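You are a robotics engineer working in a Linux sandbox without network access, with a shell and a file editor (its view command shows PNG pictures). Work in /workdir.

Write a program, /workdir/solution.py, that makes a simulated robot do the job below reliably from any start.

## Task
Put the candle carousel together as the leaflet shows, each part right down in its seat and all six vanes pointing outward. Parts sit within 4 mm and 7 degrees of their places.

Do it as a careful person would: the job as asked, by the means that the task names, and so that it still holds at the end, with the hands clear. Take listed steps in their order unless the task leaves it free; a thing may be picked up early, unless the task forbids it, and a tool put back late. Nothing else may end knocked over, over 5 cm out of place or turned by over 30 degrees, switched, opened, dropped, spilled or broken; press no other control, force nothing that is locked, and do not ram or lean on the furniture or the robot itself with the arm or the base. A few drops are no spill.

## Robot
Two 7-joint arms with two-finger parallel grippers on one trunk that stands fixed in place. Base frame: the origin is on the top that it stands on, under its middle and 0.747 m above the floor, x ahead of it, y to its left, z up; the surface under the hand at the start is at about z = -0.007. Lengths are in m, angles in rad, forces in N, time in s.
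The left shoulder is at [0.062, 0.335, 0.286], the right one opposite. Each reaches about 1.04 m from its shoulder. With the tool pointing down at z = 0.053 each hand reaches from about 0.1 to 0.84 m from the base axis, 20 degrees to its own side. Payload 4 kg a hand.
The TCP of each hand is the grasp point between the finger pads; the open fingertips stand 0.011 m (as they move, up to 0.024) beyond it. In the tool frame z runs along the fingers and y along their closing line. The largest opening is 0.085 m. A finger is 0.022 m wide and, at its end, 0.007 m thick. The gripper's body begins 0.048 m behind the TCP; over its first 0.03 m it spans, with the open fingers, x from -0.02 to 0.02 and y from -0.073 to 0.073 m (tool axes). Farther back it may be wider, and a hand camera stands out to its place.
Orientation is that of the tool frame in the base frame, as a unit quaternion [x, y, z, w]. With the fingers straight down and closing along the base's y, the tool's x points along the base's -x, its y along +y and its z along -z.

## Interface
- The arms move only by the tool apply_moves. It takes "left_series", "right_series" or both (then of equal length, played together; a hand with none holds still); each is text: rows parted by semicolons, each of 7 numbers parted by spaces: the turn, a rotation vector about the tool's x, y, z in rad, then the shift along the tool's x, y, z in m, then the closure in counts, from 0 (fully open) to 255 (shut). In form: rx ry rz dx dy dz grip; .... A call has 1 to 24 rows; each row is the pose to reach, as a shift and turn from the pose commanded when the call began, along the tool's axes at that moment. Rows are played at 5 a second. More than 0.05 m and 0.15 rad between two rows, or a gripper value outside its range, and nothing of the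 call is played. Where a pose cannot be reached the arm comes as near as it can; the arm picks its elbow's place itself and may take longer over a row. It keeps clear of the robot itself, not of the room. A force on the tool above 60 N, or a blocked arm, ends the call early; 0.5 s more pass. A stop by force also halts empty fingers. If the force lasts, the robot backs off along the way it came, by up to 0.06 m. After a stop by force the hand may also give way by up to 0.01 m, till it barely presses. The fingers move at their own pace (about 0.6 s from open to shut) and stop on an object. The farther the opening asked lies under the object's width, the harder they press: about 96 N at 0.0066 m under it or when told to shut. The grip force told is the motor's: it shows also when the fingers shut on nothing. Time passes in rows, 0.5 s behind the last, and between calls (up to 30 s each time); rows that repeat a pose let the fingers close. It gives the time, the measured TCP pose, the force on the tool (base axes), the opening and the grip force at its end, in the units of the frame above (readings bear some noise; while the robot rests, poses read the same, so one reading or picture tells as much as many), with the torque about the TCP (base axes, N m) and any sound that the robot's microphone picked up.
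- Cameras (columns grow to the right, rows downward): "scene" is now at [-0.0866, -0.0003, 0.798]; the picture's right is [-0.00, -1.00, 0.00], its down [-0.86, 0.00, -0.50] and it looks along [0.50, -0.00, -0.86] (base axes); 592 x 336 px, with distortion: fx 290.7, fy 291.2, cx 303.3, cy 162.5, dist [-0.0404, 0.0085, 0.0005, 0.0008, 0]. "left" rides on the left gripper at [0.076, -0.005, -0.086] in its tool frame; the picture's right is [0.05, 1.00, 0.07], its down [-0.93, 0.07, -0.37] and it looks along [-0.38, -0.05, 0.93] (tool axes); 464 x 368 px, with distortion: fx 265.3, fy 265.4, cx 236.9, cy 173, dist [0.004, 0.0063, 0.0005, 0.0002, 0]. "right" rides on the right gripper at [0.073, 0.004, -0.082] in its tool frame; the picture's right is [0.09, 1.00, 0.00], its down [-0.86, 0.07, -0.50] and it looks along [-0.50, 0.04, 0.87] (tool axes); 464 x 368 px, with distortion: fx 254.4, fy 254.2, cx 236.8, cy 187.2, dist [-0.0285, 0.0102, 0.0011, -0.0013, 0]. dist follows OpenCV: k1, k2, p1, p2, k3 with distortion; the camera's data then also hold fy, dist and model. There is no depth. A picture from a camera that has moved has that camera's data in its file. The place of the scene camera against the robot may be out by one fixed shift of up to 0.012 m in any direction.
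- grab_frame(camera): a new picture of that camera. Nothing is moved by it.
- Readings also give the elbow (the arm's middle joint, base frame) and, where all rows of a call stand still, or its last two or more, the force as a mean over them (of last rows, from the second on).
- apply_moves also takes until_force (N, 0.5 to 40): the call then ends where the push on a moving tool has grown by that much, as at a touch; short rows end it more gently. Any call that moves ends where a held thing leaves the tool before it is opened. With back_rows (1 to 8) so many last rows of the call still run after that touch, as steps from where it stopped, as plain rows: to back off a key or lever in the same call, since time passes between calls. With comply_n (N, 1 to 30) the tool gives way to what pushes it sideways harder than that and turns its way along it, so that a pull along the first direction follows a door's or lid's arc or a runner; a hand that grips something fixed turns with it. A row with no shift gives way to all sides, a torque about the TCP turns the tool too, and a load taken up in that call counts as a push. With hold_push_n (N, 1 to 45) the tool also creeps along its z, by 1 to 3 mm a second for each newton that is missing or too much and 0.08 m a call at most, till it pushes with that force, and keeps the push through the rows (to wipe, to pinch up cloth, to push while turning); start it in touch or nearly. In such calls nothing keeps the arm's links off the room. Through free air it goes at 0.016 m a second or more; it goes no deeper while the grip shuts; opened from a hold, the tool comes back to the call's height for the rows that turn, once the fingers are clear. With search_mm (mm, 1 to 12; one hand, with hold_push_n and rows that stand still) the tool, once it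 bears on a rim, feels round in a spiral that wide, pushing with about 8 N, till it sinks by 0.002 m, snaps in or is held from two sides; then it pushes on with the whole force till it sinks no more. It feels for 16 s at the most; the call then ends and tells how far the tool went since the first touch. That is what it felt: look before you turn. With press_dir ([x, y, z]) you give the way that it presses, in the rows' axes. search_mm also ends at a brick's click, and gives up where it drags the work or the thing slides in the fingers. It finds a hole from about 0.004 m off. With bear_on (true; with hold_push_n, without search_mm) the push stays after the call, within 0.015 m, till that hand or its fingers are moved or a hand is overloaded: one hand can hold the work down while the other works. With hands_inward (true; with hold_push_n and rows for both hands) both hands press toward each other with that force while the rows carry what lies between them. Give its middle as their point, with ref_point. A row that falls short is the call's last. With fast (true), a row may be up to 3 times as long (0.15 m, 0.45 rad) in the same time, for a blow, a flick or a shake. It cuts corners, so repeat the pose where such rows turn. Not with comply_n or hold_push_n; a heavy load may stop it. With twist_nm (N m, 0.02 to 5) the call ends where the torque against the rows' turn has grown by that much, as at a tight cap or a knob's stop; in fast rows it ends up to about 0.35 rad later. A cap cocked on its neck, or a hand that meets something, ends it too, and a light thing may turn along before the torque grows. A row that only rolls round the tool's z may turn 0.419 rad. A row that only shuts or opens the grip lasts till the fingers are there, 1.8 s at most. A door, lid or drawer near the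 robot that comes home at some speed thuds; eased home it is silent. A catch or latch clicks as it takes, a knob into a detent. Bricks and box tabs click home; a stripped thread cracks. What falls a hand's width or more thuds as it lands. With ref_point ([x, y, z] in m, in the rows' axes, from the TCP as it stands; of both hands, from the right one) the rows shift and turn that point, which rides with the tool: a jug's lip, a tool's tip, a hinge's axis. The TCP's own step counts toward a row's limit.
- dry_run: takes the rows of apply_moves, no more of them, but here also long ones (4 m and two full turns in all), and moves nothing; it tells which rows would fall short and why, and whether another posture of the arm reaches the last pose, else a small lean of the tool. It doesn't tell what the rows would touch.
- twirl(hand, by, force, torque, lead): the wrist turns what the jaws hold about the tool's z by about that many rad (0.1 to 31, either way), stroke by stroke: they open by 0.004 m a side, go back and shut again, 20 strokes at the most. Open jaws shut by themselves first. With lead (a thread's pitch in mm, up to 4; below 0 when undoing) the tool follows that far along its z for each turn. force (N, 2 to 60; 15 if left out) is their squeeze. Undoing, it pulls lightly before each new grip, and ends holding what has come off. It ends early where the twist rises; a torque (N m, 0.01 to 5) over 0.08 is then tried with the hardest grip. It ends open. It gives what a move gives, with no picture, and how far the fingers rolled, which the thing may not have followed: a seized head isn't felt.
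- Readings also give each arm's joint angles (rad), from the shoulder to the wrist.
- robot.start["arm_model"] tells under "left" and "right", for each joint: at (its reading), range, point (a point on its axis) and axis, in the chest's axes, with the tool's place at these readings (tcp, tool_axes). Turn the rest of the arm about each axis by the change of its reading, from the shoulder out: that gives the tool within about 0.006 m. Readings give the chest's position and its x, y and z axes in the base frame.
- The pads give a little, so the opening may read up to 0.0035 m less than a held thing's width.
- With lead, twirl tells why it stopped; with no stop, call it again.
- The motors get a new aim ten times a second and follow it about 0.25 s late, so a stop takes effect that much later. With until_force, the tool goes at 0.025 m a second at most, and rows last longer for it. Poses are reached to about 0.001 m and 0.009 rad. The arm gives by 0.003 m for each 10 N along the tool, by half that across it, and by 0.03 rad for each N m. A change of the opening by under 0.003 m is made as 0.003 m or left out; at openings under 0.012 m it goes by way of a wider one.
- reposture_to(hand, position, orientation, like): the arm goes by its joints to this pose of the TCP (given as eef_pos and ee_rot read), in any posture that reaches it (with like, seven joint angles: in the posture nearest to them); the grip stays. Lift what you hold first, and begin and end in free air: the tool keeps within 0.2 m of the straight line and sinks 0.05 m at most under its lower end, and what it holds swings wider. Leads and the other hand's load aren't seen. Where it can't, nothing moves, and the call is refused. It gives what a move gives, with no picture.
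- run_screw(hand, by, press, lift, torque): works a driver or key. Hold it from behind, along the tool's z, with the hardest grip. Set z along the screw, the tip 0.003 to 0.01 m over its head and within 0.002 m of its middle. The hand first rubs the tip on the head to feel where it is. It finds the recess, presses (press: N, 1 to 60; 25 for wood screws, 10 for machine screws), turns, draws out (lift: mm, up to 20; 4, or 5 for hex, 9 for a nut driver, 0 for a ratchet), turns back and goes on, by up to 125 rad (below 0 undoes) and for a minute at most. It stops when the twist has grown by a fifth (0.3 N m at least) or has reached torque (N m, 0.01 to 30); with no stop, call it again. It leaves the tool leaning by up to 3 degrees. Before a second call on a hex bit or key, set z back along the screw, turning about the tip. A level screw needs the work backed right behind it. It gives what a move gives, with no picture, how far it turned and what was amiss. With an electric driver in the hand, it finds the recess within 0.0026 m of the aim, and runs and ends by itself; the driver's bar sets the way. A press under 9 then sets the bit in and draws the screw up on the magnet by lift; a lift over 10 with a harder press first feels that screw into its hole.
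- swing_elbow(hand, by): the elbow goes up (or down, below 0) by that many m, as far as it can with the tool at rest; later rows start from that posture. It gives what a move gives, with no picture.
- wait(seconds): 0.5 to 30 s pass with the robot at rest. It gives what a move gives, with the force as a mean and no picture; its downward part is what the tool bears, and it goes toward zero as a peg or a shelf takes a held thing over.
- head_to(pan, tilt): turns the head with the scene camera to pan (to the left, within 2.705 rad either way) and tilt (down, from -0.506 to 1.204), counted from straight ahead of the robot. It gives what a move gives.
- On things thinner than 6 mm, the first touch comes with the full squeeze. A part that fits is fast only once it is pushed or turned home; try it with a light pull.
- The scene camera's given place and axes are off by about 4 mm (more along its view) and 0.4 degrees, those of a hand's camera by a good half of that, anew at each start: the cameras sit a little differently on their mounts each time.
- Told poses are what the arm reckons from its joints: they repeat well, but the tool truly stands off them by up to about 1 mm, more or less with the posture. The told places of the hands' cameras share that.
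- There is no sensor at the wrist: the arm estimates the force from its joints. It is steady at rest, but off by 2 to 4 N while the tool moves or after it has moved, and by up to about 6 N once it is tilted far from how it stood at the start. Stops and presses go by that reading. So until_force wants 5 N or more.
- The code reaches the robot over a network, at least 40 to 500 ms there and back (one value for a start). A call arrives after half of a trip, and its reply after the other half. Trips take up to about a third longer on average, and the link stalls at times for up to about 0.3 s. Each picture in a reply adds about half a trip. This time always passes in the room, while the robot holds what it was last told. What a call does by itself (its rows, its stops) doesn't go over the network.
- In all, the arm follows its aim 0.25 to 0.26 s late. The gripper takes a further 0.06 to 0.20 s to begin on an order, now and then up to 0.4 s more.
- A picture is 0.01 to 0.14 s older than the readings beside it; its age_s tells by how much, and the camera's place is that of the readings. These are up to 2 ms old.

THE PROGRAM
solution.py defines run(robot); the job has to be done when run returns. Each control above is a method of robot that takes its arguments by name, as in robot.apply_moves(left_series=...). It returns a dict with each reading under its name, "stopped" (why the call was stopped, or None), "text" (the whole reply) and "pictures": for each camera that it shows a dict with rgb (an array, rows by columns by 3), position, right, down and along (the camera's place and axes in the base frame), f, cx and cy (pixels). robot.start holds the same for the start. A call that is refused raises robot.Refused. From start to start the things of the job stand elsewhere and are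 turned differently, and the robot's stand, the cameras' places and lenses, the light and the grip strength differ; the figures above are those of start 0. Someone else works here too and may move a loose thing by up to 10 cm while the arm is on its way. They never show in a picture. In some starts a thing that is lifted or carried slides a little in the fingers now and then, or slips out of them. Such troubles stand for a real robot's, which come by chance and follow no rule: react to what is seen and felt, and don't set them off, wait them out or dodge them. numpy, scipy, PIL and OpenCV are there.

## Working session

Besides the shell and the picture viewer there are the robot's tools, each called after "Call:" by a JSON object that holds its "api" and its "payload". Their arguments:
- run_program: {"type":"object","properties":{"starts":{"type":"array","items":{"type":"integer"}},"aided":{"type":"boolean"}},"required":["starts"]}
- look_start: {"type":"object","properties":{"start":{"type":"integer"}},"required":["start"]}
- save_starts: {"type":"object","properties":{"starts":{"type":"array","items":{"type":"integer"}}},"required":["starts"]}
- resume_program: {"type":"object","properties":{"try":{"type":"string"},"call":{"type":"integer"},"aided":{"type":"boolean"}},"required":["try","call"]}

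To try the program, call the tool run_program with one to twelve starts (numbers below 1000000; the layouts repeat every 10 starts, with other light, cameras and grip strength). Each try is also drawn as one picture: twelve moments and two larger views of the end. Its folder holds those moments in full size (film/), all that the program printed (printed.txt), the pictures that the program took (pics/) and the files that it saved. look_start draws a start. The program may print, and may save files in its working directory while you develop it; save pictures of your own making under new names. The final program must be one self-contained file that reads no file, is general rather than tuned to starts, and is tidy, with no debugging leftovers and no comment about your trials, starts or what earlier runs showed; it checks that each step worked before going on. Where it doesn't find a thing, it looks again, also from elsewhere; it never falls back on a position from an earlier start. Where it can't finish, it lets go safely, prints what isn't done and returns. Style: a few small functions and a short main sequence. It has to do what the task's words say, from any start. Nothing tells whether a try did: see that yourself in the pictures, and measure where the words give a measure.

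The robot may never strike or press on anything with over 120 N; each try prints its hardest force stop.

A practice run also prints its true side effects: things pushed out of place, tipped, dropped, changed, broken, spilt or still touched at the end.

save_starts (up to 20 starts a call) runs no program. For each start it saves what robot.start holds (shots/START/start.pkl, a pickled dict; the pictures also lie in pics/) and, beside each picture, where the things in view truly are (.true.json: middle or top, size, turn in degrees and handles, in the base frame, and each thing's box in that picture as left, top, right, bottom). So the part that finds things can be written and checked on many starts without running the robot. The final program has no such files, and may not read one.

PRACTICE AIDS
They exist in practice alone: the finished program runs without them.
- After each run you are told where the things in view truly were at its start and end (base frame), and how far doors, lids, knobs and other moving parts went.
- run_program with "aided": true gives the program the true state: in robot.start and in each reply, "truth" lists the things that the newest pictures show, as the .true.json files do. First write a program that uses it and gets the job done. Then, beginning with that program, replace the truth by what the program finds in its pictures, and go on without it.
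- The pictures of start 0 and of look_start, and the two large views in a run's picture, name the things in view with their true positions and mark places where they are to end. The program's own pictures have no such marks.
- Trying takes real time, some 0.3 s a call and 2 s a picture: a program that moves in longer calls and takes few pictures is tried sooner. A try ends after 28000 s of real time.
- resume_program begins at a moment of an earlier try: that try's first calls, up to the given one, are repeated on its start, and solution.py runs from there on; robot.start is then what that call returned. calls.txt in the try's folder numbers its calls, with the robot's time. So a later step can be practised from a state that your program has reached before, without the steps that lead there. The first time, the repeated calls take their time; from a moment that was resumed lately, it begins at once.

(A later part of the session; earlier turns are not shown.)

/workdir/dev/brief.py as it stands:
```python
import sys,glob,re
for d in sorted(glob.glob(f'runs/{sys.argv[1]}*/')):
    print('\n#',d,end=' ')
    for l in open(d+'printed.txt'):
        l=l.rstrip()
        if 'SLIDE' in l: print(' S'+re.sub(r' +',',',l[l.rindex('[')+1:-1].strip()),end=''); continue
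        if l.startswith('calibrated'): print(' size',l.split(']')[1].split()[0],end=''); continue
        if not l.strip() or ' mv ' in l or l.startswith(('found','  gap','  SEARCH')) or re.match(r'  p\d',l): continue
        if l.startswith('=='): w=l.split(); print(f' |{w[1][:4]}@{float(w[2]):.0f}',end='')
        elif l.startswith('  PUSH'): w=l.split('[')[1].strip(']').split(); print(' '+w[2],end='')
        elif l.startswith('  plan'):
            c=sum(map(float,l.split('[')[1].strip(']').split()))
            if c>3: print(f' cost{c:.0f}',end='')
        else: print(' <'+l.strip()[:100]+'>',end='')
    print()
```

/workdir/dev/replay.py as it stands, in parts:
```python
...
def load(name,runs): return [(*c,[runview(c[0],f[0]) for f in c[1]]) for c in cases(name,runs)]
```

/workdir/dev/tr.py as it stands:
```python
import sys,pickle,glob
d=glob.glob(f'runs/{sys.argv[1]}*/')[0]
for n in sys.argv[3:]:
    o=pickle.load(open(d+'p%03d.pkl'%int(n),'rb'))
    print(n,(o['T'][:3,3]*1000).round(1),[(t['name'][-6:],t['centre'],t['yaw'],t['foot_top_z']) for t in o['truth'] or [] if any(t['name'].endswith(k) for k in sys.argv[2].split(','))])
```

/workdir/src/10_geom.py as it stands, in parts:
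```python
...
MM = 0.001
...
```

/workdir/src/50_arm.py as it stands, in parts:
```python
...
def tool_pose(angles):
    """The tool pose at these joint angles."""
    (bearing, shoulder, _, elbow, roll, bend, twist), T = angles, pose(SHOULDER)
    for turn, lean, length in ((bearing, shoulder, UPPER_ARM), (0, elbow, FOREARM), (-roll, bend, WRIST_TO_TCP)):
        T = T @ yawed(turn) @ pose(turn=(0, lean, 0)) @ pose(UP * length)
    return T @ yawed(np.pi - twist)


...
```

```bash
cd /workdir && python dev/tr.py 017_start114 base,hub,beam 183 184 185 186 187 188 189 190 191 192 193 194 195 196 197 198 199 200 201 202 2>&1 | tail -20; awk '/^== /{t=$3+0; on=(t>=1150 && t<1400)} on' runs/017_start114/printed.txt | grep -v '^\s*$' | sed -E 's/ +/ /g' | cut -c1-190 | head -120
```

```text
183 [453.1 -72.4 247.8] [('l base', [0.447, -0.05, 0.013], 154.0, [-0.008, 0.033]), ('s beam', [0.447, -0.049, 0.128], -26.0, [0.122, 0.134]), ('ne hub', [0.446, -0.05, 0.158], 109.0, [0.145, 0.171])]
184 [ 408.8 -425.5  372.2] [('l base', [0.447, -0.05, 0.013], 154.0, [-0.008, 0.033]), ('s beam', [0.447, -0.049, 0.128], -26.0, [0.122, 0.134]), ('ne hub', [0.446, -0.05, 0.158], 109.0, [0.145, 0.171])]
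185 [ 638.9 -410.8  371.7] [('l base', [0.447, -0.05, 0.013], 154.0, [-0.008, 0.033]), ('s beam', [0.447, -0.049, 0.128], -26.0, [0.122, 0.134]), ('ne hub', [0.446, -0.05, 0.158], 109.0, [0.145, 0.171])]
186 [ 645.4 -194.4  371.7] [('l base', [0.447, -0.05, 0.013], 154.0, [-0.008, 0.033]), ('s beam', [0.447, -0.049, 0.128], -26.0, [0.122, 0.134]), ('ne hub', [0.446, -0.05, 0.158], 109.0, [0.145, 0.171])]
187 [ 448.4 -207.   371.6] [('l base', [0.447, -0.05, 0.013], 154.0, [-0.008, 0.033]), ('s beam', [0.447, -0.049, 0.128], -26.0, [0.122, 0.134]), ('ne hub', [0.446, -0.05, 0.158], 109.0, [0.145, 0.171])]
188 [404.2  22.3 371.5] [('l base', [0.447, -0.05, 0.013], 154.0, [-0.008, 0.033]), ('s beam', [0.447, -0.049, 0.128], -26.0, [0.122, 0.134]), ('ne hub', [0.446, -0.05, 0.158], 109.0, [0.145, 0.171])]
189 [240.1  97.8 371.9] [('l base', [0.447, -0.05, 0.013], 154.0, [-0.008, 0.033]), ('s beam', [0.447, -0.049, 0.128], -26.0, [0.122, 0.134]), ('ne hub', [0.446, -0.05, 0.158], 109.0, [0.145, 0.171])]
190 [ 209.7 -141.2  372.1] [('l base', [0.447, -0.05, 0.013], 154.0, [-0.008, 0.033]), ('s beam', [0.447, -0.049, 0.128], -26.0, [0.122, 0.134]), ('ne hub', [0.446, -0.05, 0.158], 109.0, [0.145, 0.171])]
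191 [ 634.4 -174.9  244.2] [('l base', [0.447, -0.05, 0.013], 154.0, [-0.008, 0.033]), ('s beam', [0.447, -0.049, 0.128], -26.0, [0.122, 0.134]), ('ne hub', [0.446, -0.05, 0.158], 109.0, [0.145, 0.171])]
192 [ 631.  -175.4   66.6] [('l base', [0.447, -0.05, 0.013], 154.0, [-0.008, 0.033]), ('s beam', [0.447, -0.049, 0.128], -26.0, [0.122, 0.134]), ('ne hub', [0.446, -0.05, 0.158], 109.0, [0.145, 0.171])]
193 [ 634.  -175.7   30.7] [('l base', [0.447, -0.05, 0.013], 154.0, [-0.008, 0.033]), ('s beam', [0.447, -0.049, 0.128], -26.0, [0.122, 0.134]), ('ne hub', [0.446, -0.05, 0.158], 109.0, [0.145, 0.171])]
194 [ 408.2 -426.2  372. ] [('l base', [0.362, 0.031, 0.013], -179.0, [-0.008, 0.033]), ('s beam', [0.362, 0.031, 0.128], 1.0, [0.122, 0.134]), ('ne hub', [0.362, 0.031, 0.158], 157.0, [0.145, 0.171])]
195 [ 639.8 -410.3  372.1] [('l base', [0.362, 0.031, 0.013], -179.0, [-0.008, 0.033]), ('s beam', [0.362, 0.031, 0.128], 1.0, [0.122, 0.134]), ('ne hub', [0.362, 0.031, 0.158], 157.0, [0.145, 0.171])]
196 [ 645.7 -194.7  371.7] [('l base', [0.362, 0.031, 0.013], -179.0, [-0.008, 0.033]), ('s beam', [0.362, 0.031, 0.128], 1.0, [0.122, 0.134]), ('ne hub', [0.362, 0.031, 0.158], 157.0, [0.145, 0.171])]
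197 [ 448.7 -206.9  372. ] [('l base', [0.362, 0.031, 0.013], -179.0, [-0.008, 0.033]), ('s beam', [0.362, 0.031, 0.128], 1.0, [0.122, 0.134]), ('ne hub', [0.362, 0.031, 0.158], 157.0, [0.145, 0.171])]
198 [404.2  20.8 371.8] [('l base', [0.362, 0.031, 0.013], -179.0, [-0.008, 0.033]), ('s beam', [0.362, 0.031, 0.128], 1.0, [0.122, 0.134]), ('ne hub', [0.362, 0.031, 0.158], 157.0, [0.145, 0.171])]
199 [239.6  97.5 371.8] [('l base', [0.362, 0.031, 0.013], -179.0, [-0.008, 0.033]), ('s beam', [0.362, 0.031, 0.128], 1.0, [0.122, 0.134]), ('ne hub', [0.362, 0.031, 0.158], 157.0, [0.145, 0.171])]
200 [ 210.2 -141.7  372.1] [('l base', [0.362, 0.031, 0.013], -179.0, [-0.008, 0.033]), ('s beam', [0.362, 0.031, 0.128], 1.0, [0.122, 0.134]), ('ne hub', [0.362, 0.031, 0.158], 157.0, [0.145, 0.171])]
201 [ 408.6 -426.3  372.2] [('l base', [0.362, 0.031, 0.013], -179.0, [-0.008, 0.033]), ('s beam', [0.362, 0.031, 0.128], 1.0, [0.122, 0.134]), ('ne hub', [0.362, 0.031, 0.158], 157.0, [0.145, 0.171])]
202 [ 639.4 -410.3  372.1] [('l base', [0.362, 0.031, 0.013], -179.0, [-0.008, 0.033]), ('s beam', [0.362, 0.031, 0.128], 1.0, [0.122, 0.134]), ('ne hub', [0.362, 0.031, 0.158], 157.0, [0.145, 0.171])]
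== vane 1229.0
 plan [40]
 mv t=1231 [453. -72. 308.] e [-0.2 0.3 0.4] [0.2 0. 0. ] F [-0.6, -1.0, -1.7] gap 84.7 [ 0.5 0.4 -0.1 1.4 0. 1.4 1.3] 
 mv t=1232 [453. -72. 307.] e [ 0.1 0.2 -0.3] [-0. -0. 0.] F [-0.2, -0.8, -0.9] gap 84.7 [ 0.5 0.4 -0.1 1.4 0. 1.4 1.3] 
 mv t=1236 [ 409. -426. 372.] e [0.6 0.5 0.3] [ 0. -0.2 -0.2] F [0.2, 1.3, -1.6] gap 84.7 [-0.2 -0.2 0. 1.9 0. 1. 0.1] swing 
 mv t=1240 [ 639. -411. 372.] e [-0.2 -0.1 -0.2] [-0. 0.2 -0.2] F [-1.8, 1.1, 2.5] gap 84.7 [-0.1 0.4 0. 1.3 0. 1.1 0.1] swing 
 mv t=1242 [ 645. -194. 372.] e [-0.2 0.2 -0.2] [ 0.1 -0.3 0. ] F [0.0, -0.1, -0.5] gap 84.7 [ 0.2 0.4 -0. 1.2 0. 1.1 0.1] swing 
 mv t=1246 [ 448. -207. 372.] e [ 0.4 0.6 -0.3] [-0.1 -0.2 -0.3] F [0.0, 0.5, 0.0] gap 84.7 [ 0.2 -0.1 -0.1 1.8 0. 1. 0.1] swing 
 mv t=1249 [404. 22. 372.] e [-0.2 1.6 -0.4] [-0.2 0.1 0. ] F [-0.9, -1.2, -1.1] gap 84.7 [ 0.8 0.1 -0.1 1.6 0. 1. 0.1] swing 
 mv t=1251 [240. 98. 372.] e [-0. 0. -0.] [-0.2 -0.1 0. ] F [-0.4, -0.4, -1.0] gap 84.7 [ 1.1 0.1 -0.1 1.7 0. 1. 0.1] swing 
 mv t=1254 [ 210. -141. 372.] e [-0.3 -0.2 0.2] [ 0.4 -0.2 0.2] F [0.1, -0.4, 0.0] gap 84.7 [ 0.9 -0.5 0. 2.1 -0. 1.2 0.2] swing 
 plan [15.]
 mv t=1262 [ 634. -175. 244.] e [ 0.3 0. -0.4] [0.2 0. 0.1] F [-0.9, 0.2, 1.2] gap 84.7 [ 0.3 0.7 0. 1. -0. 1.4 -1.8] swing 
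 p191 approach vane q 0.61 0.72 [-0.5 -0.4 0.3] [-0.4 0.5 0.1]
 mv t=1266 [ 631. -175. 247.] e [ 0.1 -0.1 -0.1] [ 0.1 -0.1 0.1] F [-1.5, -1.0, 0.5] gap 84.7 [-0. 0.7 -0. 1.3 -0.6 1.2 -1.3] swing 
 mv t=1270 [ 631. -175. 67.] e [ 0.1 0. -0.6] [ 0. -0. -0.] F [-2.2, -1.4, 0.8] gap 23.5 [-0.1 0.9 -0.1 1.4 -0.7 0.9 -1. ] 
 p192 approach vane q 0.67 0.60 [ 0.3 -0.2 0.6] [ 0.3 -0.5 0. ]
 mv t=1272 [ 634. -176. 31.] e [ 0.2 -0. -0.2] [-0.1 0.1 0.1] F [-2.1, 0.1, 0.0] gap 23.5 [-0.1 1. -0.1 1.4 -0.8 0.9 -0.9] {'until_force': 6} 
 mv t=1274 [ 634. -176. 31.] e [ 0.1 -0.1 -0.2] [-0.1 0.1 0.1] F [-2.0, 0.1, 0.1] gap 7.5 [-0.1 1. -0.1 1.4 -0.8 0.9 -0.9] 
 gap 0.0075 0.0076 Hold(point=(0, 0, -7), width=7.7, reach=5, slack=8, yaw=-90, roll=180)
 p193 gripped vane q 0.00 0.00 [ 0.5 -0.1 -0.2] [-0.3 0.1 -0.2]
 mv t=1276 [ 634. -176. 56.] e [-0. -0.1 -0.4] [-0.1 0.1 0.1] F [-2.0, -0.4, -2.1] gap 7.5 [-0.1 0.9 -0.1 1.4 -0.7 0.9 -1. ] 
 mv t=1278 [ 634. -175. 259.] e [-0.2 0.5 0.2] [-0.3 0.1 0.1] F [-0.3, -0.3, -1.3] gap 7.5 [-0. 0.7 0. 1.2 -0.6 1.3 -1.3] 
 mv t=1285 [244. 190. 251.] e [ 0.4 0. -0.3] [ 0.1 -0.1 -0.1] F [0.7, 3.2, -2.3] gap 7.5 [ 1.8 0.8 -0. 1.5 1.2 1.5 -2.4] swing 
 mv t=1289 [243. 190. 58.] e [ 0.1 -0.1 -0.6] [ 0.1 -0.1 0.1] F [0.3, 1.8, 0.2] gap 7.5 [ 1.8 1.2 0. 1.5 1.2 1.4 -2.7] 
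 mv t=1291 [243. 190. 24.] e [ 0.3 -0.1 -0.1] [ 0.1 -0.1 -0.1] F [1.1, 0.4, -0.3] gap 7.5 [ 1.8 1.3 0. 1.4 1.2 1.3 -2.7] {'until_force': 7} 
 mv t=1293 [243. 190. 24.] e [ 0.3 0.1 -0.2] [ 0.1 -0.1 -0.1] F [1.1, 0.3, -0.4] gap 15.6 [ 1.8 1.3 0. 1.4 1.2 1.3 -2.7] 
 mv t=1294 [244. 190. 54.] e [ 0.7 0.2 -0.2] [ 0.1 -0.1 -0.1] F [-0.6, 0.4, -2.7] gap 15.6 [ 1.8 1.2 -0. 1.5 1.2 1.4 -2.7] 
 mv t=1296 [244. 189. 252.] e [ 0.4 -0.4 0.4] [0. 0.1 0. ] F [-1.2, 1.9, -1.2] gap 15.6 [ 1.8 0.8 -0. 1.5 1.2 1.5 -2.4] 
 mv t=1298 [244. 190. 251.] e [ 0.5 -0.1 -0. ] [ 0. -0. 0.] F [-0.8, 1.3, -1.0] gap 85.3 [ 1.8 0.8 -0. 1.5 1.2 1.5 -2.4] 
vane: it had to be laid down anew
== vane 1297.8
 mv t=1299 [243. 189. 311.] e [ 0.2 -0.4 -0.2] [ 0.1 0.1 -0.1] F [0.4, 0.6, -2.5] gap 85.3 [ 1.8 0.7 -0. 1.5 1.2 1.5 -2.2] 
 mv t=1300 [243. 190. 311.] e [-0.2 -0.1 -0.2] [ 0.1 -0.1 -0.1] F [0.4, 2.4, -3.1] gap 85.3 [ 1.8 0.7 -0. 1.5 1.2 1.5 -2.3] 
 mv t=1308 [ 408. -426. 372.] e [ 0. -0.2 0.1] [ 0.1 -0. 0.1] F [1.4, 1.2, -0.3] gap 85.3 [-0.2 -0.2 0. 1.9 0. 1. 0.1] swing 
 mv t=1311 [ 640. -410. 372.] e [0.7 0.4 0.2] [ 0.1 0.2 -0. ] F [-0.3, -0.4, 0.4] gap 85.3 [-0.1 0.4 0. 1.3 0. 1.1 0.1] swing 
 mv t=1314 [ 646. -195. 372.] e [ 0.1 -0.1 -0.2] [ 0.1 0.2 -0.1] F [-0.5, -0.8, 0.6] gap 85.3 [ 0.2 0.4 -0. 1.2 0. 1.1 0.1] swing 
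 mv t=1318 [ 449. -207. 372.] e [0.7 0.7 0.1] [-0.1 -0.1 0. ] F [1.2, -0.6, -1.2] gap 85.3 [ 0.2 -0.1 -0.1 1.8 0. 1. 0.1] swing 
 mv t=1320 [404. 21. 372.] e [-0.2 0.1 -0.1] [-0. -0.1 0.1] F [-0.4, 0.9, 0.3] gap 85.3 [ 0.8 0.1 -0.1 1.6 0. 1. 0.1] swing 
 mv t=1323 [240. 98. 372.] e [-0.5 -0.3 -0.1] [-0.2 -0.2 0.1] F [0.7, -1.0, -0.6] gap 85.3 [ 1.1 0.1 -0.1 1.7 0. 1. 0.1] swing 
 mv t=1326 [ 210. -142. 372.] e [ 0.2 -0.7 0.2] [-0.1 0.1 0. ] F [-1.3, 2.0, -0.6] gap 85.3 [ 0.9 -0.5 -0. 2.1 -0. 1.2 0.2] swing 
 p200 carrier base q 0.07 0.07 [ 0.2 0.8 -0.3] [-0. 0. 0.8]
found base [368. 28. -7.][0.41 0.16]0
found leaflet [ 541. -386. -9.][0.61 0.39]0
found vane [266. 187. -2.][0.42 0.51]86
found rack [ 664. -212. -10.][0.79 0.44]0
 plan [40]
 mv t=1341 [ 210. -141. 432.] e [-0.2 -0.4 -0.1] [-0.1 0. 0.1] F [-0.9, 0.4, -1.9] gap 85.3 [ 0.9 -0.5 -0. 1.9 -0. 1.3 0.2] 
 mv t=1342 [ 210. -141. 432.] e [-0.1 -0.4 -0.3] [-0.1 0.1 0. ] F [-0.9, 0.4, -1.9] gap 85.3 [ 0.9 -0.5 -0. 1.9 -0. 1.3 0.2] 
 mv t=1346 [ 409. -426. 372.] e [ 0.4 -0.3 0.3] [-0.1 0.2 0.1] F [0.7, 3.3, -0.8] gap 85.3 [-0.2 -0.2 0. 1.9 0. 1. 0.1] swing 
 mv t=1349 [ 639. -410. 372.] e [0.3 0.4 0.2] [-0.2 0.1 -0.1] F [0.0, -1.1, -0.9] gap 85.3 [-0.1 0.4 -0. 1.3 0. 1.1 0.1] swing 
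 mv t=1352 [ 646. -195. 372.] e [ 0.4 -0.3 -0.2] [ 0.1 0.2 -0.2] F [0.7, -0.7, -0.5] gap 85.3 [ 0.2 0.4 -0. 1.2 0. 1.1 0.1] swing 
 mv t=1356 [ 448. -207. 372.] e [ 0.4 0.4 -0.1] [-0.1 0.2 -0.2] F [1.5, 1.0, 0.4] gap 85.3 [ 0.2 -0.1 -0.1 1.8 0. 1. 0.1] swing 
 mv t=1359 [404. 21. 372.] e [-0.2 0.4 0.1] [-0.1 -0. -0.2] F [-0.2, 1.5, -0.1] gap 85.3 [ 0.7 0.1 -0.1 1.6 0. 1. 0.1] swing 
 mv t=1361 [240. 98. 372.] e [-0.5 0.3 -0.2] [0. 0.1 0.2] F [-0.3, -1.4, 0.5] gap 85.3 [ 1. 0.1 -0.2 1.7 0. 1. 0.1] swing 
 mv t=1364 [ 210. -141. 372.] e [ 0.2 -0.3 -0. ] [ 0.2 -0. 0.1] F [-1.0, 1.6, -0.3] gap 85.3 [ 0.9 -0.5 0. 2.1 0. 1.2 0.2] swing 
 plan [3.7]
 mv t=1369 [265. 167. 244.] e [-0.2 -0.1 -0.7] [ 0.1 -0.3 0.1] F [-0.8, -1.6, 1.9] gap 85.3 [ 1.2 0.6 -0. 1.2 0. 1.3 0.1] swing 
 p208 approach vane q 0.73 0.51 [-0.3 -0.9 0.5] [-0.6 -0.1 0.6]
 mv t=1372 [261. 167. 247.] e [ 0.1 0.3 -0. ] [ 0.2 -0. 0. ] F [0.3, 0.4, 0.2] gap 85.3 [ 1.2 0.7 -0. 1. 0.1 1.6 0.1] swing 
 mv t=1375 [261. 167. 78.] e [ 0.1 -0.5 -0.2] [0. 0.1 0. ] F [-1.2, 0.6, 1.3] gap 27.5 [ 1.2 0.9 -0. 1.3 0.1 1.2 0. ] 
 p209 approach vane q 0.72 0.65 [0.4 0.2 0.5] [ 0.9 -0.1 0.1]
 mv t=1379 [265. 166. 22.] e [-0.2 -0.3 -0.7] [-0. 0. -0.1] F [-1.1, 1.0, 0.9] gap 27.5 [ 1.2 0.9 -0. 1.3 0.1 1. 0. ] {'until_force': 6} 
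 mv t=1380 [265. 166. 23.] e [-0. -0.1 -0.2] [ 0.1 0. -0.1] F [-0.2, 0.3, 1.5] gap 11.6 [ 1.2 0.9 -0. 1.3 0.1 1. 0. ] 
 gap 0.0116 0.0112 Hold(point=(24, 0, 5.6), width=11.3, reach=3.6, slack=8, yaw=0, roll=90)
 p210 gripped vane q 0.00 0.00 [0.1 0.6 0.2] [0.1 0.2 0.6]
 mv t=1382 [266. 166. 48.] e [0.3 0.1 0. ] [ 0.1 0. -0.1] F [0.0, 0.0, -2.6] gap 11.6 [ 1.2 0.9 -0. 1.3 0.1 1.1 0. ] 
 mv t=1384 [265. 165. 251.] e [-0.1 -0.5 0.3] [ 0.1 0.1 -0.1] F [-0.4, 0.9, -0.9] gap 11.6 [ 1.2 0.7 -0. 1. 0.1 1.6 0.1] 
 mv t=1392 [ 479. -185. 251.] e [ 0. -0.2 0.6] [ 0.1 -0. 0.3] F [-2.5, -0.3, -1.3] gap 11.6 [ 0.1 0.9 0. 1. -0.4 2. -2.2] swing 
 mv t=1396 [ 478. -185. 59.] e [-0.5 0.3 -0.5] [ 0. -0.2 0.3] F [-1.2, -0.4, -0.2] gap 11.6 [ 0.1 1.1 0. 1.1 -0.4 1.7 -2. ] 
 mv t=1398 [ 479. -185. 24.] e [ 0.6 0.5 -0.2] [ 0. -0.2 0.3] F [-3.7, -2.5, -0.9] gap 11.6 [ 0.1 1.2 0. 1.1 -0.4 1.6 -2. ] {'until_force': 7} 
 mv t=1399 [ 479. -185. 25.] e [ 0.6 -0.3 -0.1] [ 0. -0.2 0. ] F [-2.9, -2.6, 0.5] gap 20.4 [ 0.1 1.2 0. 1.1 -0.4 1.6 -2. ] 
 mv t=1401 [ 498. -197. 45.] e [-0.1 -0.2 0.3] [ 0. -0.2 0. ] F [-2.4, -0.9, -2.5] gap 20.4 [ 0. 1.2 0. 1. -0.4 1.7 -2. ] 
 mv t=1402 [ 498. -197. 244.] e [ 0.3 -0.3 0.6] [-0. -0.4 -0. ] F [-3.1, -0.3, -0.6] gap 20.4 [ 0. 0.9 0. 0.9 -0.5 2. -2.2] 
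 mv t=1404 [ 498. -197. 244.] e [ 0.4 -0.2 0.2] [ 0.1 -0.2 -0. ] F [-2.5, -1.4, 0.7] gap 85.3 [ 0. 0.9 0. 0.9 -0.5 2. -2.2] 
vane: it had to be laid down anew
```

```bash
cd /workdir && export OMP_NUM_THREADS=1 OPENBLAS_NUM_THREADS=1 && cat > /tmp/a.py <<'E'
exec(open('dev/d.py').read())
import re
np.set_printoptions(precision=2,suppress=True,linewidth=200)
a=np.array([-0.,0.7,0.,1.2,-0.6,1.3,-1.3]); b=np.array([1.8,0.8,0,1.5,1.2,1.5,-2.4])
for s in np.linspace(0,1,11):
    T=tool_pose(a+(b-a)*s); print(round(s,1),(T[:3,3]/MM).round(),T[:3,2])
# all swings: sag of joint interpolation, and duration
rows=[]
for d in sorted(glob.glob('runs/01[67]*/')):
    prev=None
    for l in open(d+'printed.txt'):
        m=re.match(r'\s+mv t=(\d+) \[([^\]]*)\].* gap \S+ \[([^\]]*)\] ?(.*)',l)
        if not m: continue
        t=int(m[1]); p=np.array(m[2].split(),float); q=np.array(m[3].split(),float)
        if m[4].startswith('swing') and prev:
            z=np.array([tool_pose(prev[2]+(q-prev[2])*s)[2,3] for s in np.linspace(0,1,11)])/MM
            rows.append((min(z[0],z[-1])-z.min(),d,t,t-prev[0],abs(q-prev[2]).max(),prev[1],p))
        prev=(t,p,q)
rows.sort(key=lambda r:-r[0])
print(len(rows),[sum(r[0]>k for r in rows) for k in (5,10,20,35,50)])
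for r in rows[:25]: print('%.0f'%r[0],*r[1:])
E
python /tmp/a.py; grep -n "" runs/017_start114/calls.txt | awk -F'[ :]+' '1' | grep -E "12(7[6-9]|8[0-9])\." | cut -c1-330
```

```text
0.0 [ 627. -161.  246.] [-0.    0.54 -0.84]
0.1 [ 569. -113.  208.] [-0.16  0.37 -0.91]
0.2 [516. -82. 180.] [-0.24  0.16 -0.96]
0.3 [471. -62. 163.] [-0.23 -0.07 -0.97]
0.4 [438. -47. 155.] [-0.14 -0.28 -0.95]
0.5 [414. -29. 157.] [ 0.02 -0.44 -0.9 ]
0.6 [396.  -2. 168.] [ 0.24 -0.52 -0.82]
0.7 [375.  36. 186.] [ 0.47 -0.51 -0.72]
0.8 [346.  85. 211.] [ 0.69 -0.41 -0.6 ]
0.9 [300. 143. 240.] [ 0.86 -0.22 -0.46]
1.0 [232. 201. 272.] [ 0.95  0.03 -0.32]
1497 [np.int64(70), np.int64(27), np.int64(12), np.int64(3), np.int64(1)]
91 runs/017_start114/ 1285 7 1.8 [ 634. -175.  259.] [244. 190. 251.]
36 runs/017_start103/ 156 6 1.2 [384. -87. 373.] [ 416. -416.  374.]
36 runs/017_start103/ 218 6 1.2 [384. -87. 373.] [ 366. -370.  374.]
29 runs/017_start103/ 139 6 1.6 [ 102. -107.  313.] [384. -87. 312.]
27 runs/016_start74/ 285 7 1.7 [276. 170. 223.] [456.  -9. 233.]
27 runs/016_start64/ 846 18 5.5 [461. -29. 283.] [460. -28. 266.]
26 runs/017_start103/ 277 6 1.2 [383. -88. 372.] [ 417. -472.  374.]
26 runs/017_start103/ 144 5 1.2000000000000002 [384. -87. 312.] [384. -88. 312.]
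26 runs/017_start103/ 207 5 1.2000000000000002 [384. -87. 313.] [385. -87. 313.]
26 runs/017_start103/ 265 5 1.2000000000000002 [384. -87. 312.] [384. -88. 313.]
23 runs/016_start74/ 265 6 1.6 [277. 169. 223.] [277. 169. 223.]
22 runs/017_start108/ 706 4 0.7 [ 413. -125.  263.] [ 413. -124.  248.]
20 runs/017_start104/ 272 7 1.6 [278. 169. 222.] [460. -10. 232.]
19 runs/017_start104/ 276 4 0.8 [460. -10. 232.] [460.  -9. 222.]
19 runs/017_start104/ 252 6 1.6 [278. 170. 222.] [278. 169. 222.]
16 runs/017_start103/ 345 4 1.3000000000000003 [384. -86. 242.] [384. -86. 234.]
15 runs/016_start54/ 1127 4 0.9 [ 699. -180.  246.] [ 757. -163.  250.]
14 runs/017_start103/ 325 5 1.1 [384. -88. 318.] [384. -91. 317.]
13 runs/016_start74/ 290 5 0.6000000000000001 [456.  -9. 233.] [457. -10. 224.]
13 runs/016_start74/ 308 3 0.6000000000000001 [456.  -8. 222.] [457.  -8. 222.]
13 runs/017_start103/ 122 5 1.2000000000000002 [ 103. -106.  216.] [ 102. -106.  229.]
12 runs/016_start55/ 335 3 0.8 [ 349. -128.  228.] [ 349. -129.  228.]
11 runs/016_start54/ 1309 8 2.2 [211. 175. 252.] [ 651. -353.  252.]
11 runs/017_start108/ 901 3 0.5000000000000002 [384. -74. 274.] [383. -75. 267.]
11 runs/017_start108/ 666 5 0.8 [ 716. -232.  231.] [ 814. -204.  234.]
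655:655 1276.0 s apply_moves
656:656 1278.0 s apply_moves
657:657 1285.0 s reposture_to
658:658 1289.2 s apply_moves
```

```bash
cd /workdir && export OMP_NUM_THREADS=1 OPENBLAS_NUM_THREADS=1 && cat > /tmp/a.py <<'E'
import glob,pickle,numpy as np
for d in sorted(glob.glob('runs/00[89]*/')+glob.glob('runs/01[0-7]*/')):
    last={}; out=[]
    for f in sorted(glob.glob(d+'p[0-9]*.pkl')):
        o=pickle.load(open(f,'rb'))
        for t in o.get('truth') or []:
            if t['name'] in('vane','small candle','turned post'): continue
            c=np.array(t['centre']); n=t['name']
            if n in last and np.linalg.norm(c-last[n][0])>0.012 and abs(c[2]-last[n][0][2])<0.002 and t['foot_top_z'][0]<0.01:
                out.append(f"{n}@{last[n][1]}-{f[-7:-4]}:{np.linalg.norm(c-last[n][0])*1000:.0f}")
            last[n]=(c,f[-7:-4])
    if last: print(d,*out[:6])
E
python /tmp/a.py
```

```text
runs/009_start33/ carousel base@008-009:51
runs/009_start34/
runs/009_start35/
runs/009_start36/
runs/009_start37/
runs/009_start38/
runs/010_start40/
runs/010_start41/ turntable@012-013:88
runs/010_start42/
runs/010_start43/
runs/010_start44/
runs/010_start45/
runs/010_start46/ cross beam@097-098:60 cross beam@098-099:31
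runs/010_start48/
runs/011_start47/ vane hub@100-101:85
runs/011_start49/
runs/011_start50/ turntable@012-013:99
runs/011_start51/
runs/011_start52/
runs/011_start53/
runs/011_start54/ cross beam@084-085:54
runs/011_start55/
runs/011_start56/ turntable@011-012:75
runs/011_start58/
runs/013_start1005/
runs/013_start1025/
runs/013_start54/
runs/013_start55/
runs/013_start56/
runs/013_start58/ vane hub@083-084:95
runs/016_start54/
runs/016_start55/
runs/016_start64/
runs/016_start74/
runs/017_start100/
runs/017_start101/
runs/017_start102/
runs/017_start103/
runs/017_start104/
runs/017_start105/
runs/017_start106/ turntable@011-012:91
runs/017_start107/
runs/017_start108/
runs/017_start109/
runs/017_start114/ carousel base@193-194:117
runs/017_start115/
```

```bash
cd /workdir && python dev/brief.py 017 | cut -c1-1500; cat dev/probe*.py 2>/dev/null | head -60
```

```text
# runs/017_start100/  |turn@0 size 0.964 0.3 |fir@142 -1.4 |snow@191 cost4 -0.6 |cand@231 -1.5 |cand@271 -0.6 |cand@316 -1. |cand@354 -0.6 |post@391 13.9 0.8 |post@429 0.1 |beam@465 0.4 |hub@500 -0.5 |vane@539 1.1 |vane@584 1.5 |vane@624 cost6 1.1 |vane@671 cost6 S8.4,0.,-1. 2.2 |vane@731 cost4 S1.,1.6,-1. 2.8 |vane@783 S1.2,1.4,-0.6 1.8

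# runs/017_start101/  |turn@0 size 0.997 1. |fir@145 -1.3 |snow@192 S0.8,0.4,1. -1.3 |cand@246 -1.2 |cand@294 -1.8 |cand@340 S0.,1.6,0. S0.2,3.,0. S0.,3.2,0. -1. |cand@389 -0.8 |post@445 0.3 |post@481 0.2 |beam@516 0.9 |hub@553 -0.3 |vane@592 1.5 |vane@638 1.9 |vane@689 1.9 |vane@734 cost8 0.9 |vane@778 cost6 S0.4,6.,1. S1.,8.,0. S1.,7.6,0. -4.7 S0.,2.6,2.6 S0.6,2.2,3. 1.7 |vane@830 cost3 1.1

# runs/017_start102/  |turn@0 size 0.965 0.6 |fir@142 -1.2 |snow@184 cost3 -0.5 |cand@224 -1.6 |cand@263 -1.6 |cand@302 -1.5 |cand@342 -0.7 |post@382 2.1 |post@417 13.5 0.3 |beam@454 0.9 |hub@497 -0.1 |vane@542 cost9 1.9 |vane@586 cost10 1.8 |vane@626 cost16 0.6 |vane@671 cost15 1.8 |vane@722 cost9 0.9 |vane@772 cost4 3.

# runs/017_start103/  |turn@0 size 1.03 <turntable: the base is not where it was seen> |turn@147 <turntable: the base is not where it was seen> |turn@210 <turntable: the base is not where it was seen> |turn@268 S-3.2,4.4,-1.4 S-3.,6.2,-0.8 S-2.8,5.4,-0.8 S-2.8,5.4,-0.8 S-4.4,2.2,-2.4 S-2.4,6.6,-0.4 S-4.,2.,-2.2 S-1.,5.6,-1.4 S2.8,4.8,-2. S0.,4.,-2.4 0.5 |fir@345 -0.9 |snow@395 cost4 -0.9 |cand@439 -0.3 |cand@480 -0.5 |cand@523 S0.,1.2,-0.4 0.8 |cand@562 -1.2 |post@597 0.6 |post@635 -0.4 |beam@670 S-0.2,3.4,0. 1.2 |hub@704 0.1 |vane@742 cost7 0.3 |vane@784 cost6 -0.3 |vane@830 cost6 <vane: the fingers did not get it> |vane@859 cost5 -0.9 |vane@934 cost7 0.5 |vane@975 cost7 -0. |vane@1019 cost5 S0.4,1.8,-4.4 11.9 11.6 11.6 12. 11.9 12. -4.4

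# runs/017_start104/  |turn@0 size 0.993 1.2 |fir@136 cost3 -0.1 |snow@179 <snowman: the fingers met something on their way down> |snow@199 9.1 8.9 0.1 |cand@299 -0.3 |cand@339 1. |cand@375 0.6 |cand@409 2. |post@447 1.9 |post@480 1.3 |beam@510 2. |hub@541 0.3 |vane@574 cost41 1.4 |vane@613 cost42 S0.6,0.8,4. 0.9 |vane@658 cost47 -0. |vane@715 cost45 S1.2,3.6,0. S-0.8,0.6,0. S-0.8,1.4,0. 15.6 15.5 0.2 |vane@761 cost43 1. |vane@799 cost40 cost6 <REFUSED 2 [[ 0.85  0.18 -0.    2.23  1.56 -0.4   0.43]]> <REFUSED 1 [[ 0.85  0.18 -0.    2.23  1.56 -0.4   0.43]]> <vane: it had to be laid down anew> |vane@868 <REFUSED 2 [[ 0.59  0.51  0.    1.34 -0.    1.3   2.59]]> <REFUSED 1 [[ 0.85  0.72  0.    0.93 -0.    1.73  2.29]]> <REFUSED 0 [[ 0.98  0.83  0.    0.68 -0.    1.99  2.14]]> <REFUSED 0 [[ 0.85  0.72  0.    0.93 -0.    1.73  2.29]]> <REFUSED 1 [[ 0.59  0.51  0.    1.34 -0.    1.3   2.59]]> <REFUSED 0 [[ 0.72  0.6   0.    1.05 -0.    1.6   2.44]]> <REFUSED 0 [[ 0.59  0.51  0.    1.34 -0.    1.3   2.59]]> S0.2,0.2,0.8 S0.2,0.4,0.6 -0.2

# runs/017_start105/  |turn@0 size 1.017 -0.1 |fir@165 cost5 -1.8 |snow@216 cost3 -0.7 |cand@266 S0.,0.8,-1.2 0.6 |cand@309 -0.6 |cand@349 -0.1 |cand@404 -0.4 |post@451 0.9 |post@489 S0.,1.6,0. S0.,4.,0. S-0.4,4.,0. 1.3 |beam@529 1.1 |hub@573 -0.2 |vane@620 -0.3 |vane@672 <REFUSED 2 [[ 0.59  0.06  0.    1.82 -0.    1.26 -1.68]]> -0.2 |vane@732 0.1 |vane@778 cost6 -0.4 |vane@821 cost4 0.6 |vane@868 S2.,-1.4,0. 1.7

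# runs/017_start106/  |turn@0 size 0.989 <MISSED turntable p12> <turntable: a part has been moved> |turn@112 0.2 |fir@196 -1.2 |snow@242 cost4 6.8 6. 8.2 -0.6 |cand@300 -0.6 |cand@342 -1. |cand@383 -0.3 |cand@424 -0.3 |post@467 1.2 |post@505 1.3 |beam@542 1.3 |hub@578 1. |vane@613 0.4 |vane@663 1. |vane@703 cost10 0.8 |vane@751 cost9 0.4 |vane@813 cost5 0.8 |vane@860 cost3 0.6

# runs/017_start107/  |turn@0 size 0.985 0.4 |fir@154 -1.8 |snow@204 -1. |cand@256 -0.4 |cand@299 -1.7 |cand@338 -0. |cand@377 -0.3 |post@419 0.5 |post@455 1.6 |beam@489 0.8 |hub@526 0.7 |vane@563 1.9 |vane@609 0.9 |vane@649 cost6 1.1 |vane@686 cost5 0.9 |vane@736 cost4 1.8 |vane@801 0.9

# runs/017_start108/  |turn@0 size 1.019 0.6 |fir@154 cost5 <REFUSED 2 [[ 1.47  0.71 -0.    1.09  0.    1.34  0.79]]> <REFUSED 1 [[ 1.47  0.71 -0.    1.09  0.    1.34  0.79]]> <REFUSED 0 [[ 1.47  0.71 -0.    1.09  0.    1.34  0.79]]> <fir: the hand does not get there> |fir@163 cost5 <REFUSED 2 [[ 1.49  0.71  0.    1.09 -0.    1.34 -2.82]]> <REFUSED 1 [[ 1.49  0.71  0.    1.09 -0.    1.34 -2.82]]> <REFUSED 0 [[ 1.49  0.71  0.    1.09 -0.    1.34 -2.82]]> -1.7 |snow@278 cost4 -0.2 |cand@325 -2. |cand@368 -0.1 |cand@412 -1.5 |cand@451 -1.5 |post@492 1.3 |post@532 0.4 |beam@571 0.5 |hub@609 -0.5 |vane@650 0.9 |vane@706 0.9 |vane@751 1. |vane@807 cost4 1.5 |vane@860 cost4 0.9 |vane@917 0.7

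# runs/017_start109/  |turn@0 size 1.006 0.3 |fir@143 -1.6 |snow@190 <REFUSED 2 [[ 0.49  0.26  0.    1.79 -0.    1.08 -2.84]]> -0.4 |cand@239 -1.8 |cand@282 -1.4 |cand@316 -0.5 |cand@353 -0.5 |post@387 0.4 |post@421 0.8 |beam@453 1.4 |hub@486 -0.4 |vane@521 2.6 |vane@561 2.1 |vane@598 4. 2.9 |vane@643 cost8 1.1 |vane@697 cost6 2.1 |vane@738 cost3 5.3 2.2

# runs/017_start114/  |turn@0 size 0.993 -0.5 |fir@151 cost3 -0.6 |snow@197 -0.9 |cand@256 -1. |cand@295 0.4 |cand@333 -0.9 |cand@372 1.3 |post@417 14.1 13.9 14.1 13.5 13.7 13.5 13.8 13.2 13.2 13.1 12.8 12.8 S-0.4,3.4,5.8 S2.,-3.2,-10.4 15.7 15.5 15.6 15.1 15.5 15.1 15.3 15.4 15.2 15.3 14.7 14.5 <post: it does not go down into its seat> |post@532 0.6 |post@615 -0. |beam@656 0.4 |hub@699 -0.6 |vane@741 cost41 -0.3 |vane@785 cost41 <vane: it slipped out of the fingers> |vane@812 cost81 -0.5 |vane@895 cost81 S-1.6,-2.2,0.8 17. 2. |vane@944 cost83 0.2 |vane@987 cost80 cost19 <vane: it slipped out of the fingers> |vane@1034 cost80 cost19 <REFUSED 2 [[ 0.99  0.29  0.    2.08 -1.55  0.3  -2.84]]> <REFUSED 1 [[ 0.62  0.56  0.    1.44 -0.51  0.57 -1.07]]> <REFUSED 1 [[ 0.99  0.29  0.    2.08 -1.55  0.3  -2.84]]> <REFUSED 0 [[ 0.99  0.29  0.    2.08 -1.55  0.3  -2.84]]> <vane: it had to be laid down anew> |vane@1146 cost44 0.4 |vane@1229 cost40 cost15 <vane: it had to be laid down anew> |vane@1298 cost40 cost4 <vane: it had to be laid down anew> |vane@1404 cost4 <vane: the base is not where it was seen> |vane@1471 S0.,0.2,1.8 <vane: the base is not where it was seen> |vane@1516 S0.4,3.,10.6 S-0.2,-7.6,0.2 S0.2,2.2,11.4 S0.6,6.,10.4 S0.,0.,11.6 S0.2,0.6,11.4 S-1.,-8.4,2.8 S-2.6,-5.,5.2 <vane: the base is not where it was seen> |vane@1562 S1.,-2.,0. S0.2,2.,11.2 S0.2,4.,10.6 S0.4,-7.,0. S0.2,1.6,11. S0.2,0.8,11.2 S-0.4,-3.8,-1. <vane: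 the base is not where it was seen> |vane@1608 S0.2,3.

# runs/017_start115/  |turn@0 size 1.021 -0.4 |fir@145 cost6 -2. |snow@187 -2. |cand@232 -1.7 |cand@270 -1.6 |cand@307 cost3 -1.6 |cand@354 0.2 |post@389 S0.8,1.8,-0.6 S0.,1.4,-0.2 S0.,1.4,0. 15.2 14.7 14.8 14.4 14.5 14.3 14.2 13.9 13.4 13.3 13. 12.9 13. 12.4 12.4 11.7 -2.6 <post: it did not stay in its seat> |post@471 cost40 33.6 33.2 33.2 32.6 32.9 13.4 12.8 12.9 12.5 12.4 12.2 -2.2 |post@563 cost40 cost40 cost40 <post: there is no room to take it> |post@582 <post: none is found> |post@610 <post: none is found> |post@649 <post: none is found> |post@689 <post: none is found> |post@726 <post: none is found> |post@761 <post: none is found> |post@796 <post: none is found> |post@831 <post: none is found> |post@868 <post: none is found> |post@904 <post: none is found> |post@941 <post: none is found> <Stopped: the post could not be seated. Not in place: post, beam, hub, vane, vane, vane, vane, vane, >
```

```bash
cd /workdir && grep -B1 -A3 "PUSH vane" runs/017_start109/printed.txt | sed -E 's/\[[-0-9. ]{26,}\]//; s/ +/ /g' | cut -c1-200 | head -60; grep "seated vane" runs/017_start109/printed.txt; python dev/tr.py 017_start109 vane,hub $(ls runs/017_start109/p[0-9]*.pkl | wc -l)
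```

```text
 mv t=555 [ 395. -125. 201.] e [ 0.9 -0.1 9.6] [ 0.3 -0.3 0.2] F [-0.7, -0.8, 2.7] gap 9.6 {'until_force': 7} stopped in row 1 (right hand): the force on the tool changed by as much as was asked; the 
 PUSH vane 0 [1. 0.1 2.6]
 mv t=556 [ 394. -125. 200.] e [-0.5 -0.1 -0.2] [ 0. 0. -0.] F [-0.4, -0.6, 1.2] gap 17.5 
 mv t=557 [ 394. -126. 230.] e [-1.1 -0.1 -0.3] [ 0. 0. -0.] F [-0.8, -0.5, -0.5] gap 17.5 
 mv t=558 [ 394. -125. 232.] e [-0.8 -0. 0.1] [ 0. -0. 0.] F [-1.4, -0.3, 0.1] gap 17.5 
--
 mv t=592 [ 446. -147. 201.] e [0. 0.5 9.1] [-0.1 0.1 -0.1] F [0.1, 0.4, 2.1] gap 9.6 {'until_force': 7} stopped in row 1 (right hand): the force on the tool changed by as much as was asked; the comma
 PUSH vane 0 [-0. 0.4 2.1]
 mv t=594 [ 446. -147. 201.] e [ 0.1 -0.1 0. ] [-0. -0. 0.] F [0.3, 0.6, 1.1] gap 17.5 
 mv t=595 [ 445. -148. 231.] e [-0.6 -0.3 0.2] [ 0.1 -0.1 0. ] F [0.7, 1.3, -0.3] gap 17.5 
 mv t=596 [ 445. -148. 244.] e [ 0. -0.4 0.2] [ 0.1 -0.1 0. ] F [0.0, 0.3, -0.7] gap 17.5 
--
 mv t=635 [442. -92. 203.] e [ 0.8 -0.2 11. ] [-0.1 0.1 0. ] F [-0.5, 0.2, 0.0] gap 9.6 {'until_force': 7} stopped in row 1 (right hand): the force on the tool changed by as much as was asked; the com
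 PUSH vane 0 [ 0.8 -0.2 4. ]
 mv t=636 [440. -93. 207.] e [-0. 0.5 0.7] [-0.1 -0. 0. ] F [0.1, 0.8, -0.3] gap 9.6 
 mv t=637 [440. -93. 202.] e [-0.5 0.5 9.9] [-0.1 -0. 0. ] F [-1.0, 0.6, 2.2] gap 9.6 {'until_force': 7} stopped in row 1 (right hand): the force on the tool changed by as much as was asked; the comma
 PUSH vane 1 [-1. -0.7 2.9]
 mv t=639 [440. -93. 202.] e [0. 0.1 0. ] [-0. 0. -0.] F [-0.9, 1.0, 1.9] gap 17.5 
 mv t=640 [439. -93. 232.] e [-0.3 -0.6 0. ] [ 0. -0. -0.] F [-0.2, 0.5, -0.9] gap 17.5 
 mv t=641 [440. -93. 246.] e [ 0.3 -0.3 0.4] [ 0.1 -0.1 0. ] F [0.8, 0.2, 0.3] gap 17.5 
--
 mv t=689 [ 410. -160. 202.] e [-0.2 0.1 8.1] [ 0.3 -0. 0.3] F [-0.9, -0.7, 2.9] gap 9.6 {'until_force': 7} stopped in row 1 (right hand): the force on the tool changed by as much as was asked; the co
 PUSH vane 0 [-0.3 0.2 1.1]
 mv t=690 [ 410. -161. 201.] e [-0.1 -0.1 -0.2] [-0. -0.1 -0.2] F [-0.7, -0.5, 1.7] gap 17.5 
 mv t=691 [ 410. -161. 231.] e [-0.1 -1. -0.1] [ 0. -0.2 -0.2] F [0.5, -0.8, -0.4] gap 17.5 
 mv t=692 [ 410. -161. 249.] e [-0.2 -0.4 -0.2] [-0. -0.1 -0.1] F [-0.3, -1.6, 0.4] gap 17.5 
--
 mv t=732 [408. -96. 200.] e [0.3 0. 9.1] [-0.3 -0.1 -0. ] F [0.6, -0.1, 1.3] gap 9.6 {'until_force': 7} stopped in row 1 (right hand): the force on the tool changed by as much as was asked; the comma
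 PUSH vane 0 [ 0.4 -0.1 2.1]
 mv t=733 [408. -96. 200.] e [-0.1 -0. -0.1] [ 0. 0. -0.] F [0.6, 0.0, 0.5] gap 17.5 
 mv t=734 [407. -96. 230.] e [-0.5 -0.4 -0.1] [ 0. -0. -0.] F [0.1, -1.0, -1.4] gap 17.5 
 mv t=735 [408. -96. 247.] e [-0.3 -0.2 -0.2] [0.2 0.1 0. ] F [-0.9, -0.1, -0.5] gap 17.5 
--
 mv t=773 [ 456. -117. 206.] e [ 0.5 0.8 12.3] [ 0.2 -0.1 -0.2] F [-0.4, 0.2, 0.4] gap 9.6 {'until_force': 7} stopped in row 1 (right hand): the force on the tool changed by as much as was asked; the 
 PUSH vane 0 [0.6 0.9 5.3]
 mv t=774 [ 454. -119. 210.] e [-0.7 -0.5 0.8] [-0.4 -0.3 0.4] F [0.2, -0.3, 0.2] gap 9.6 
 mv t=776 [ 455. -119. 203.] e [ 0.2 -0.4 9.2] [-0.3 -0.1 0.4] F [-0.6, 0.0, 1.8] gap 9.6 {'until_force': 7} stopped in row 1 (right hand): the force on the tool changed by as much as was asked; the c
 PUSH vane 1 [-0.9 -0.7 2.2]
 mv t=777 [ 454. -119. 202.] e [-1.3 -0.1 -0.1] [ 0. -0. -0.] F [0.4, 0.0, 0.9] gap 17.5 
 mv t=778 [ 454. -118. 233.] e [-0.6 -0.5 0.2] [ 0. -0.1 0. ] F [-0.1, -0.1, -0.4] gap 17.5 
 mv t=779 [ 454. -119. 249.] e [-0.8 -1. 0.1] [ 0. -0.1 0. ] F [0.6, -1.7, 0.2] gap 17.5 
  p96 seated vane q 0.50 0.50 [-0.3  0.7 -0.1] [ 0.1 -2.1  0.4]
  p103 seated vane q 0.40 0.40 [ 0.2 -0.8  0.1] [1.1 1.2 0.4]
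  p110 seated vane q 0.38 0.38 [0.1 0.2 0. ] [-0.9  0.8  0.1]
  p117 seated vane q 0.38 0.38 [-0.7 -1.1  0.1] [ 2.  -0.7  0.5]
  p124 seated vane q 0.40 0.40 [ 1.1 -0.5 -0.1] [-1.2 -1.2 -0.3]
  p131 seated vane q 0.32 0.32 [ 0.  -0.5  0.1] [ 0.4 -0.3  0. ]
132 [ 454.9 -118.2  330.7] [('ne hub', [0.429, -0.122, 0.161], -113.0, [0.148, 0.174]), ('vane', [0.495, -0.114, 0.172], 7.0, [0.154, 0.19]), ('vane', [0.388, -0.068, 0.172], 127.0, [0.154, 0.19]), ('vane', [0.362, -0.129, 0.172], -173.0, [0.154, 0.19]), ('vane', [0.469, -0.176, 0.172], -53.0, [0.154, 0.19])]
```

```bash
cd /workdir && grep -v '^\s*$' runs/020_start114/printed.txt | sed -E 's/ +/ /g' | cut -c1-260 | head -50; grep -h "stopped in row" runs/017_start109/printed.txt | head -1 | sed 's/.*stopped in/stopped in/'; grep -h -o "stopped in row.*" runs/01*/printed.txt | sed -E 's/[0-9.]+/N/g' | sort | uniq -c | sort -rn | head
```

```text
RESULT start tilt 0 [-0.9 0.8 31.8] off [-1.9 -0.6] [0.448, -0.05, 0.013] 154.0
RESULT (1, 6, 2.5, np.float64(105.9)) tilt 1 [ 0.2 0.2 32.7] off [ 0.9 -0.7] [0.446, -0.05, 0.013] 153.0
RESULT (1, 6, 2.5, np.float64(105.8)) tilt 1 [-0. 1.1 31.9] off [0.5 0.2] [0.446, -0.05, 0.013] 153.0
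RESULT (1, 6, 2.5, np.float64(105.6)) tilt 1 [-0.6 0.8 31.9] off [-0.4 -0.2] [0.446, -0.05, 0.013] 153.0
RESULT start tilt 1 [-0.6 0.8 31.9] off [-0.4 -0.2] [0.446, -0.05, 0.013] 153.0
RESULT (1, 6, 3.5, np.float64(119.0)) tilt 0 [-0.2 0.3 31.3] off [-3.7 -0.4] [0.446, -0.05, 0.013] 153.0
RESULT (1, 6, 3.5, np.float64(119.4)) tilt 0 [-0.3 0.6 32.2] off [-3.7 -0.4] [0.446, -0.05, 0.013] 153.0
RESULT (1, 6, 3.5, np.float64(119.2)) tilt 0 [-0.7 0.3 32.4] off [-3.7 -0.4] [0.446, -0.05, 0.013] 153.0
RESULT start tilt 0 [-0.7 0.3 32.4] off [-3.7 -0.4] [0.446, -0.05, 0.013] 153.0
RESULT (1, 6, 4.5, np.float64(118.9)) tilt 0 [-0.2 0.4 32.9] off [-4.6 -0.8] [0.446, -0.05, 0.013] 153.0
RESULT (1, 6, 4.5, np.float64(119.2)) tilt 0 [-0.4 0.3 31.7] off [-5. 0.1] [0.446, -0.05, 0.013] 153.0
RESULT (1, 6, 4.5, np.float64(119.0)) tilt 0 [-0.8 0.7 32.7] off [-5. 0.1] [0.446, -0.05, 0.013] 153.0
RESULT start tilt 0 [-0.8 0.7 32.7] off [-5. 0.1] [0.446, -0.05, 0.013] 153.0
RESULT (40, 7, 2.5, np.float64(118.9)) tilt 1 [-1.4 0.7 31.6] off [-4.1 0.5] [0.446, -0.05, 0.013] 153.0
RESULT (40, 7, 2.5, np.float64(119.1)) tilt 1 [-1.9 0.5 31.5] off [-4.6 -0.8] [0.446, -0.05, 0.013] 153.0
RESULT (40, 7, 2.5, np.float64(118.9)) tilt 2 [-2. 0.7 32.4] off [-4.1 0.5] [0.446, -0.05, 0.013] 153.0
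RESULT start tilt 2 [-2. 0.7 32.4] off [-4.1 0.5] [0.446, -0.05, 0.013] 153.0
RESULT (40, 7, 3.5, np.float64(119.0)) tilt 3 [-2.9 0.6 32.3] off [-5. 0.1] [0.446, -0.05, 0.013] 153.0
RESULT (40, 7, 3.5, np.float64(118.8)) tilt 3 [-3. 0.6 31.9] off [-4.6 -0.8] [0.446, -0.05, 0.013] 153.0
RESULT (40, 7, 3.5, np.float64(118.8)) tilt 4 [-3.4 0.2 32. ] off [-5.5 -1.2] [0.446, -0.05, 0.013] 153.0
RESULT start tilt 4 [-3.4 0.2 32. ] off [-5.5 -1.2] [0.446, -0.05, 0.013] 153.0
RESULT (40, 7, 4.5, np.float64(118.8)) tilt 4 [-3.4 1. 31.6] off [-5.9 -0.3] [0.446, -0.05, 0.013] 153.0
RESULT (40, 7, 4.5, np.float64(118.9)) tilt 5 [-4.3 0.8 31.7] off [-6.3 0.6] [0.446, -0.05, 0.013] 153.0
RESULT (40, 7, 4.5, np.float64(118.5)) tilt 6 [-4.8 0.9 31.8] off [-6.3 0.6] [0.446, -0.05, 0.013] 153.0
stopped in row 1 (right hand): the force on the tool changed by as much as was asked; the commanded pose now lies on the row's line, as far along as the tool got 
    811 stopped in row N (right hand): the force on the tool changed by as much as was asked; the commanded pose now lies on the row's line, as far along as the tool got 
      2 stopped in row N (right hand): the held thing left the tool; the commanded pose is now the measured one']
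      2 stopped in row N (right hand): the held thing left the tool; the commanded pose is now the measured one 
```

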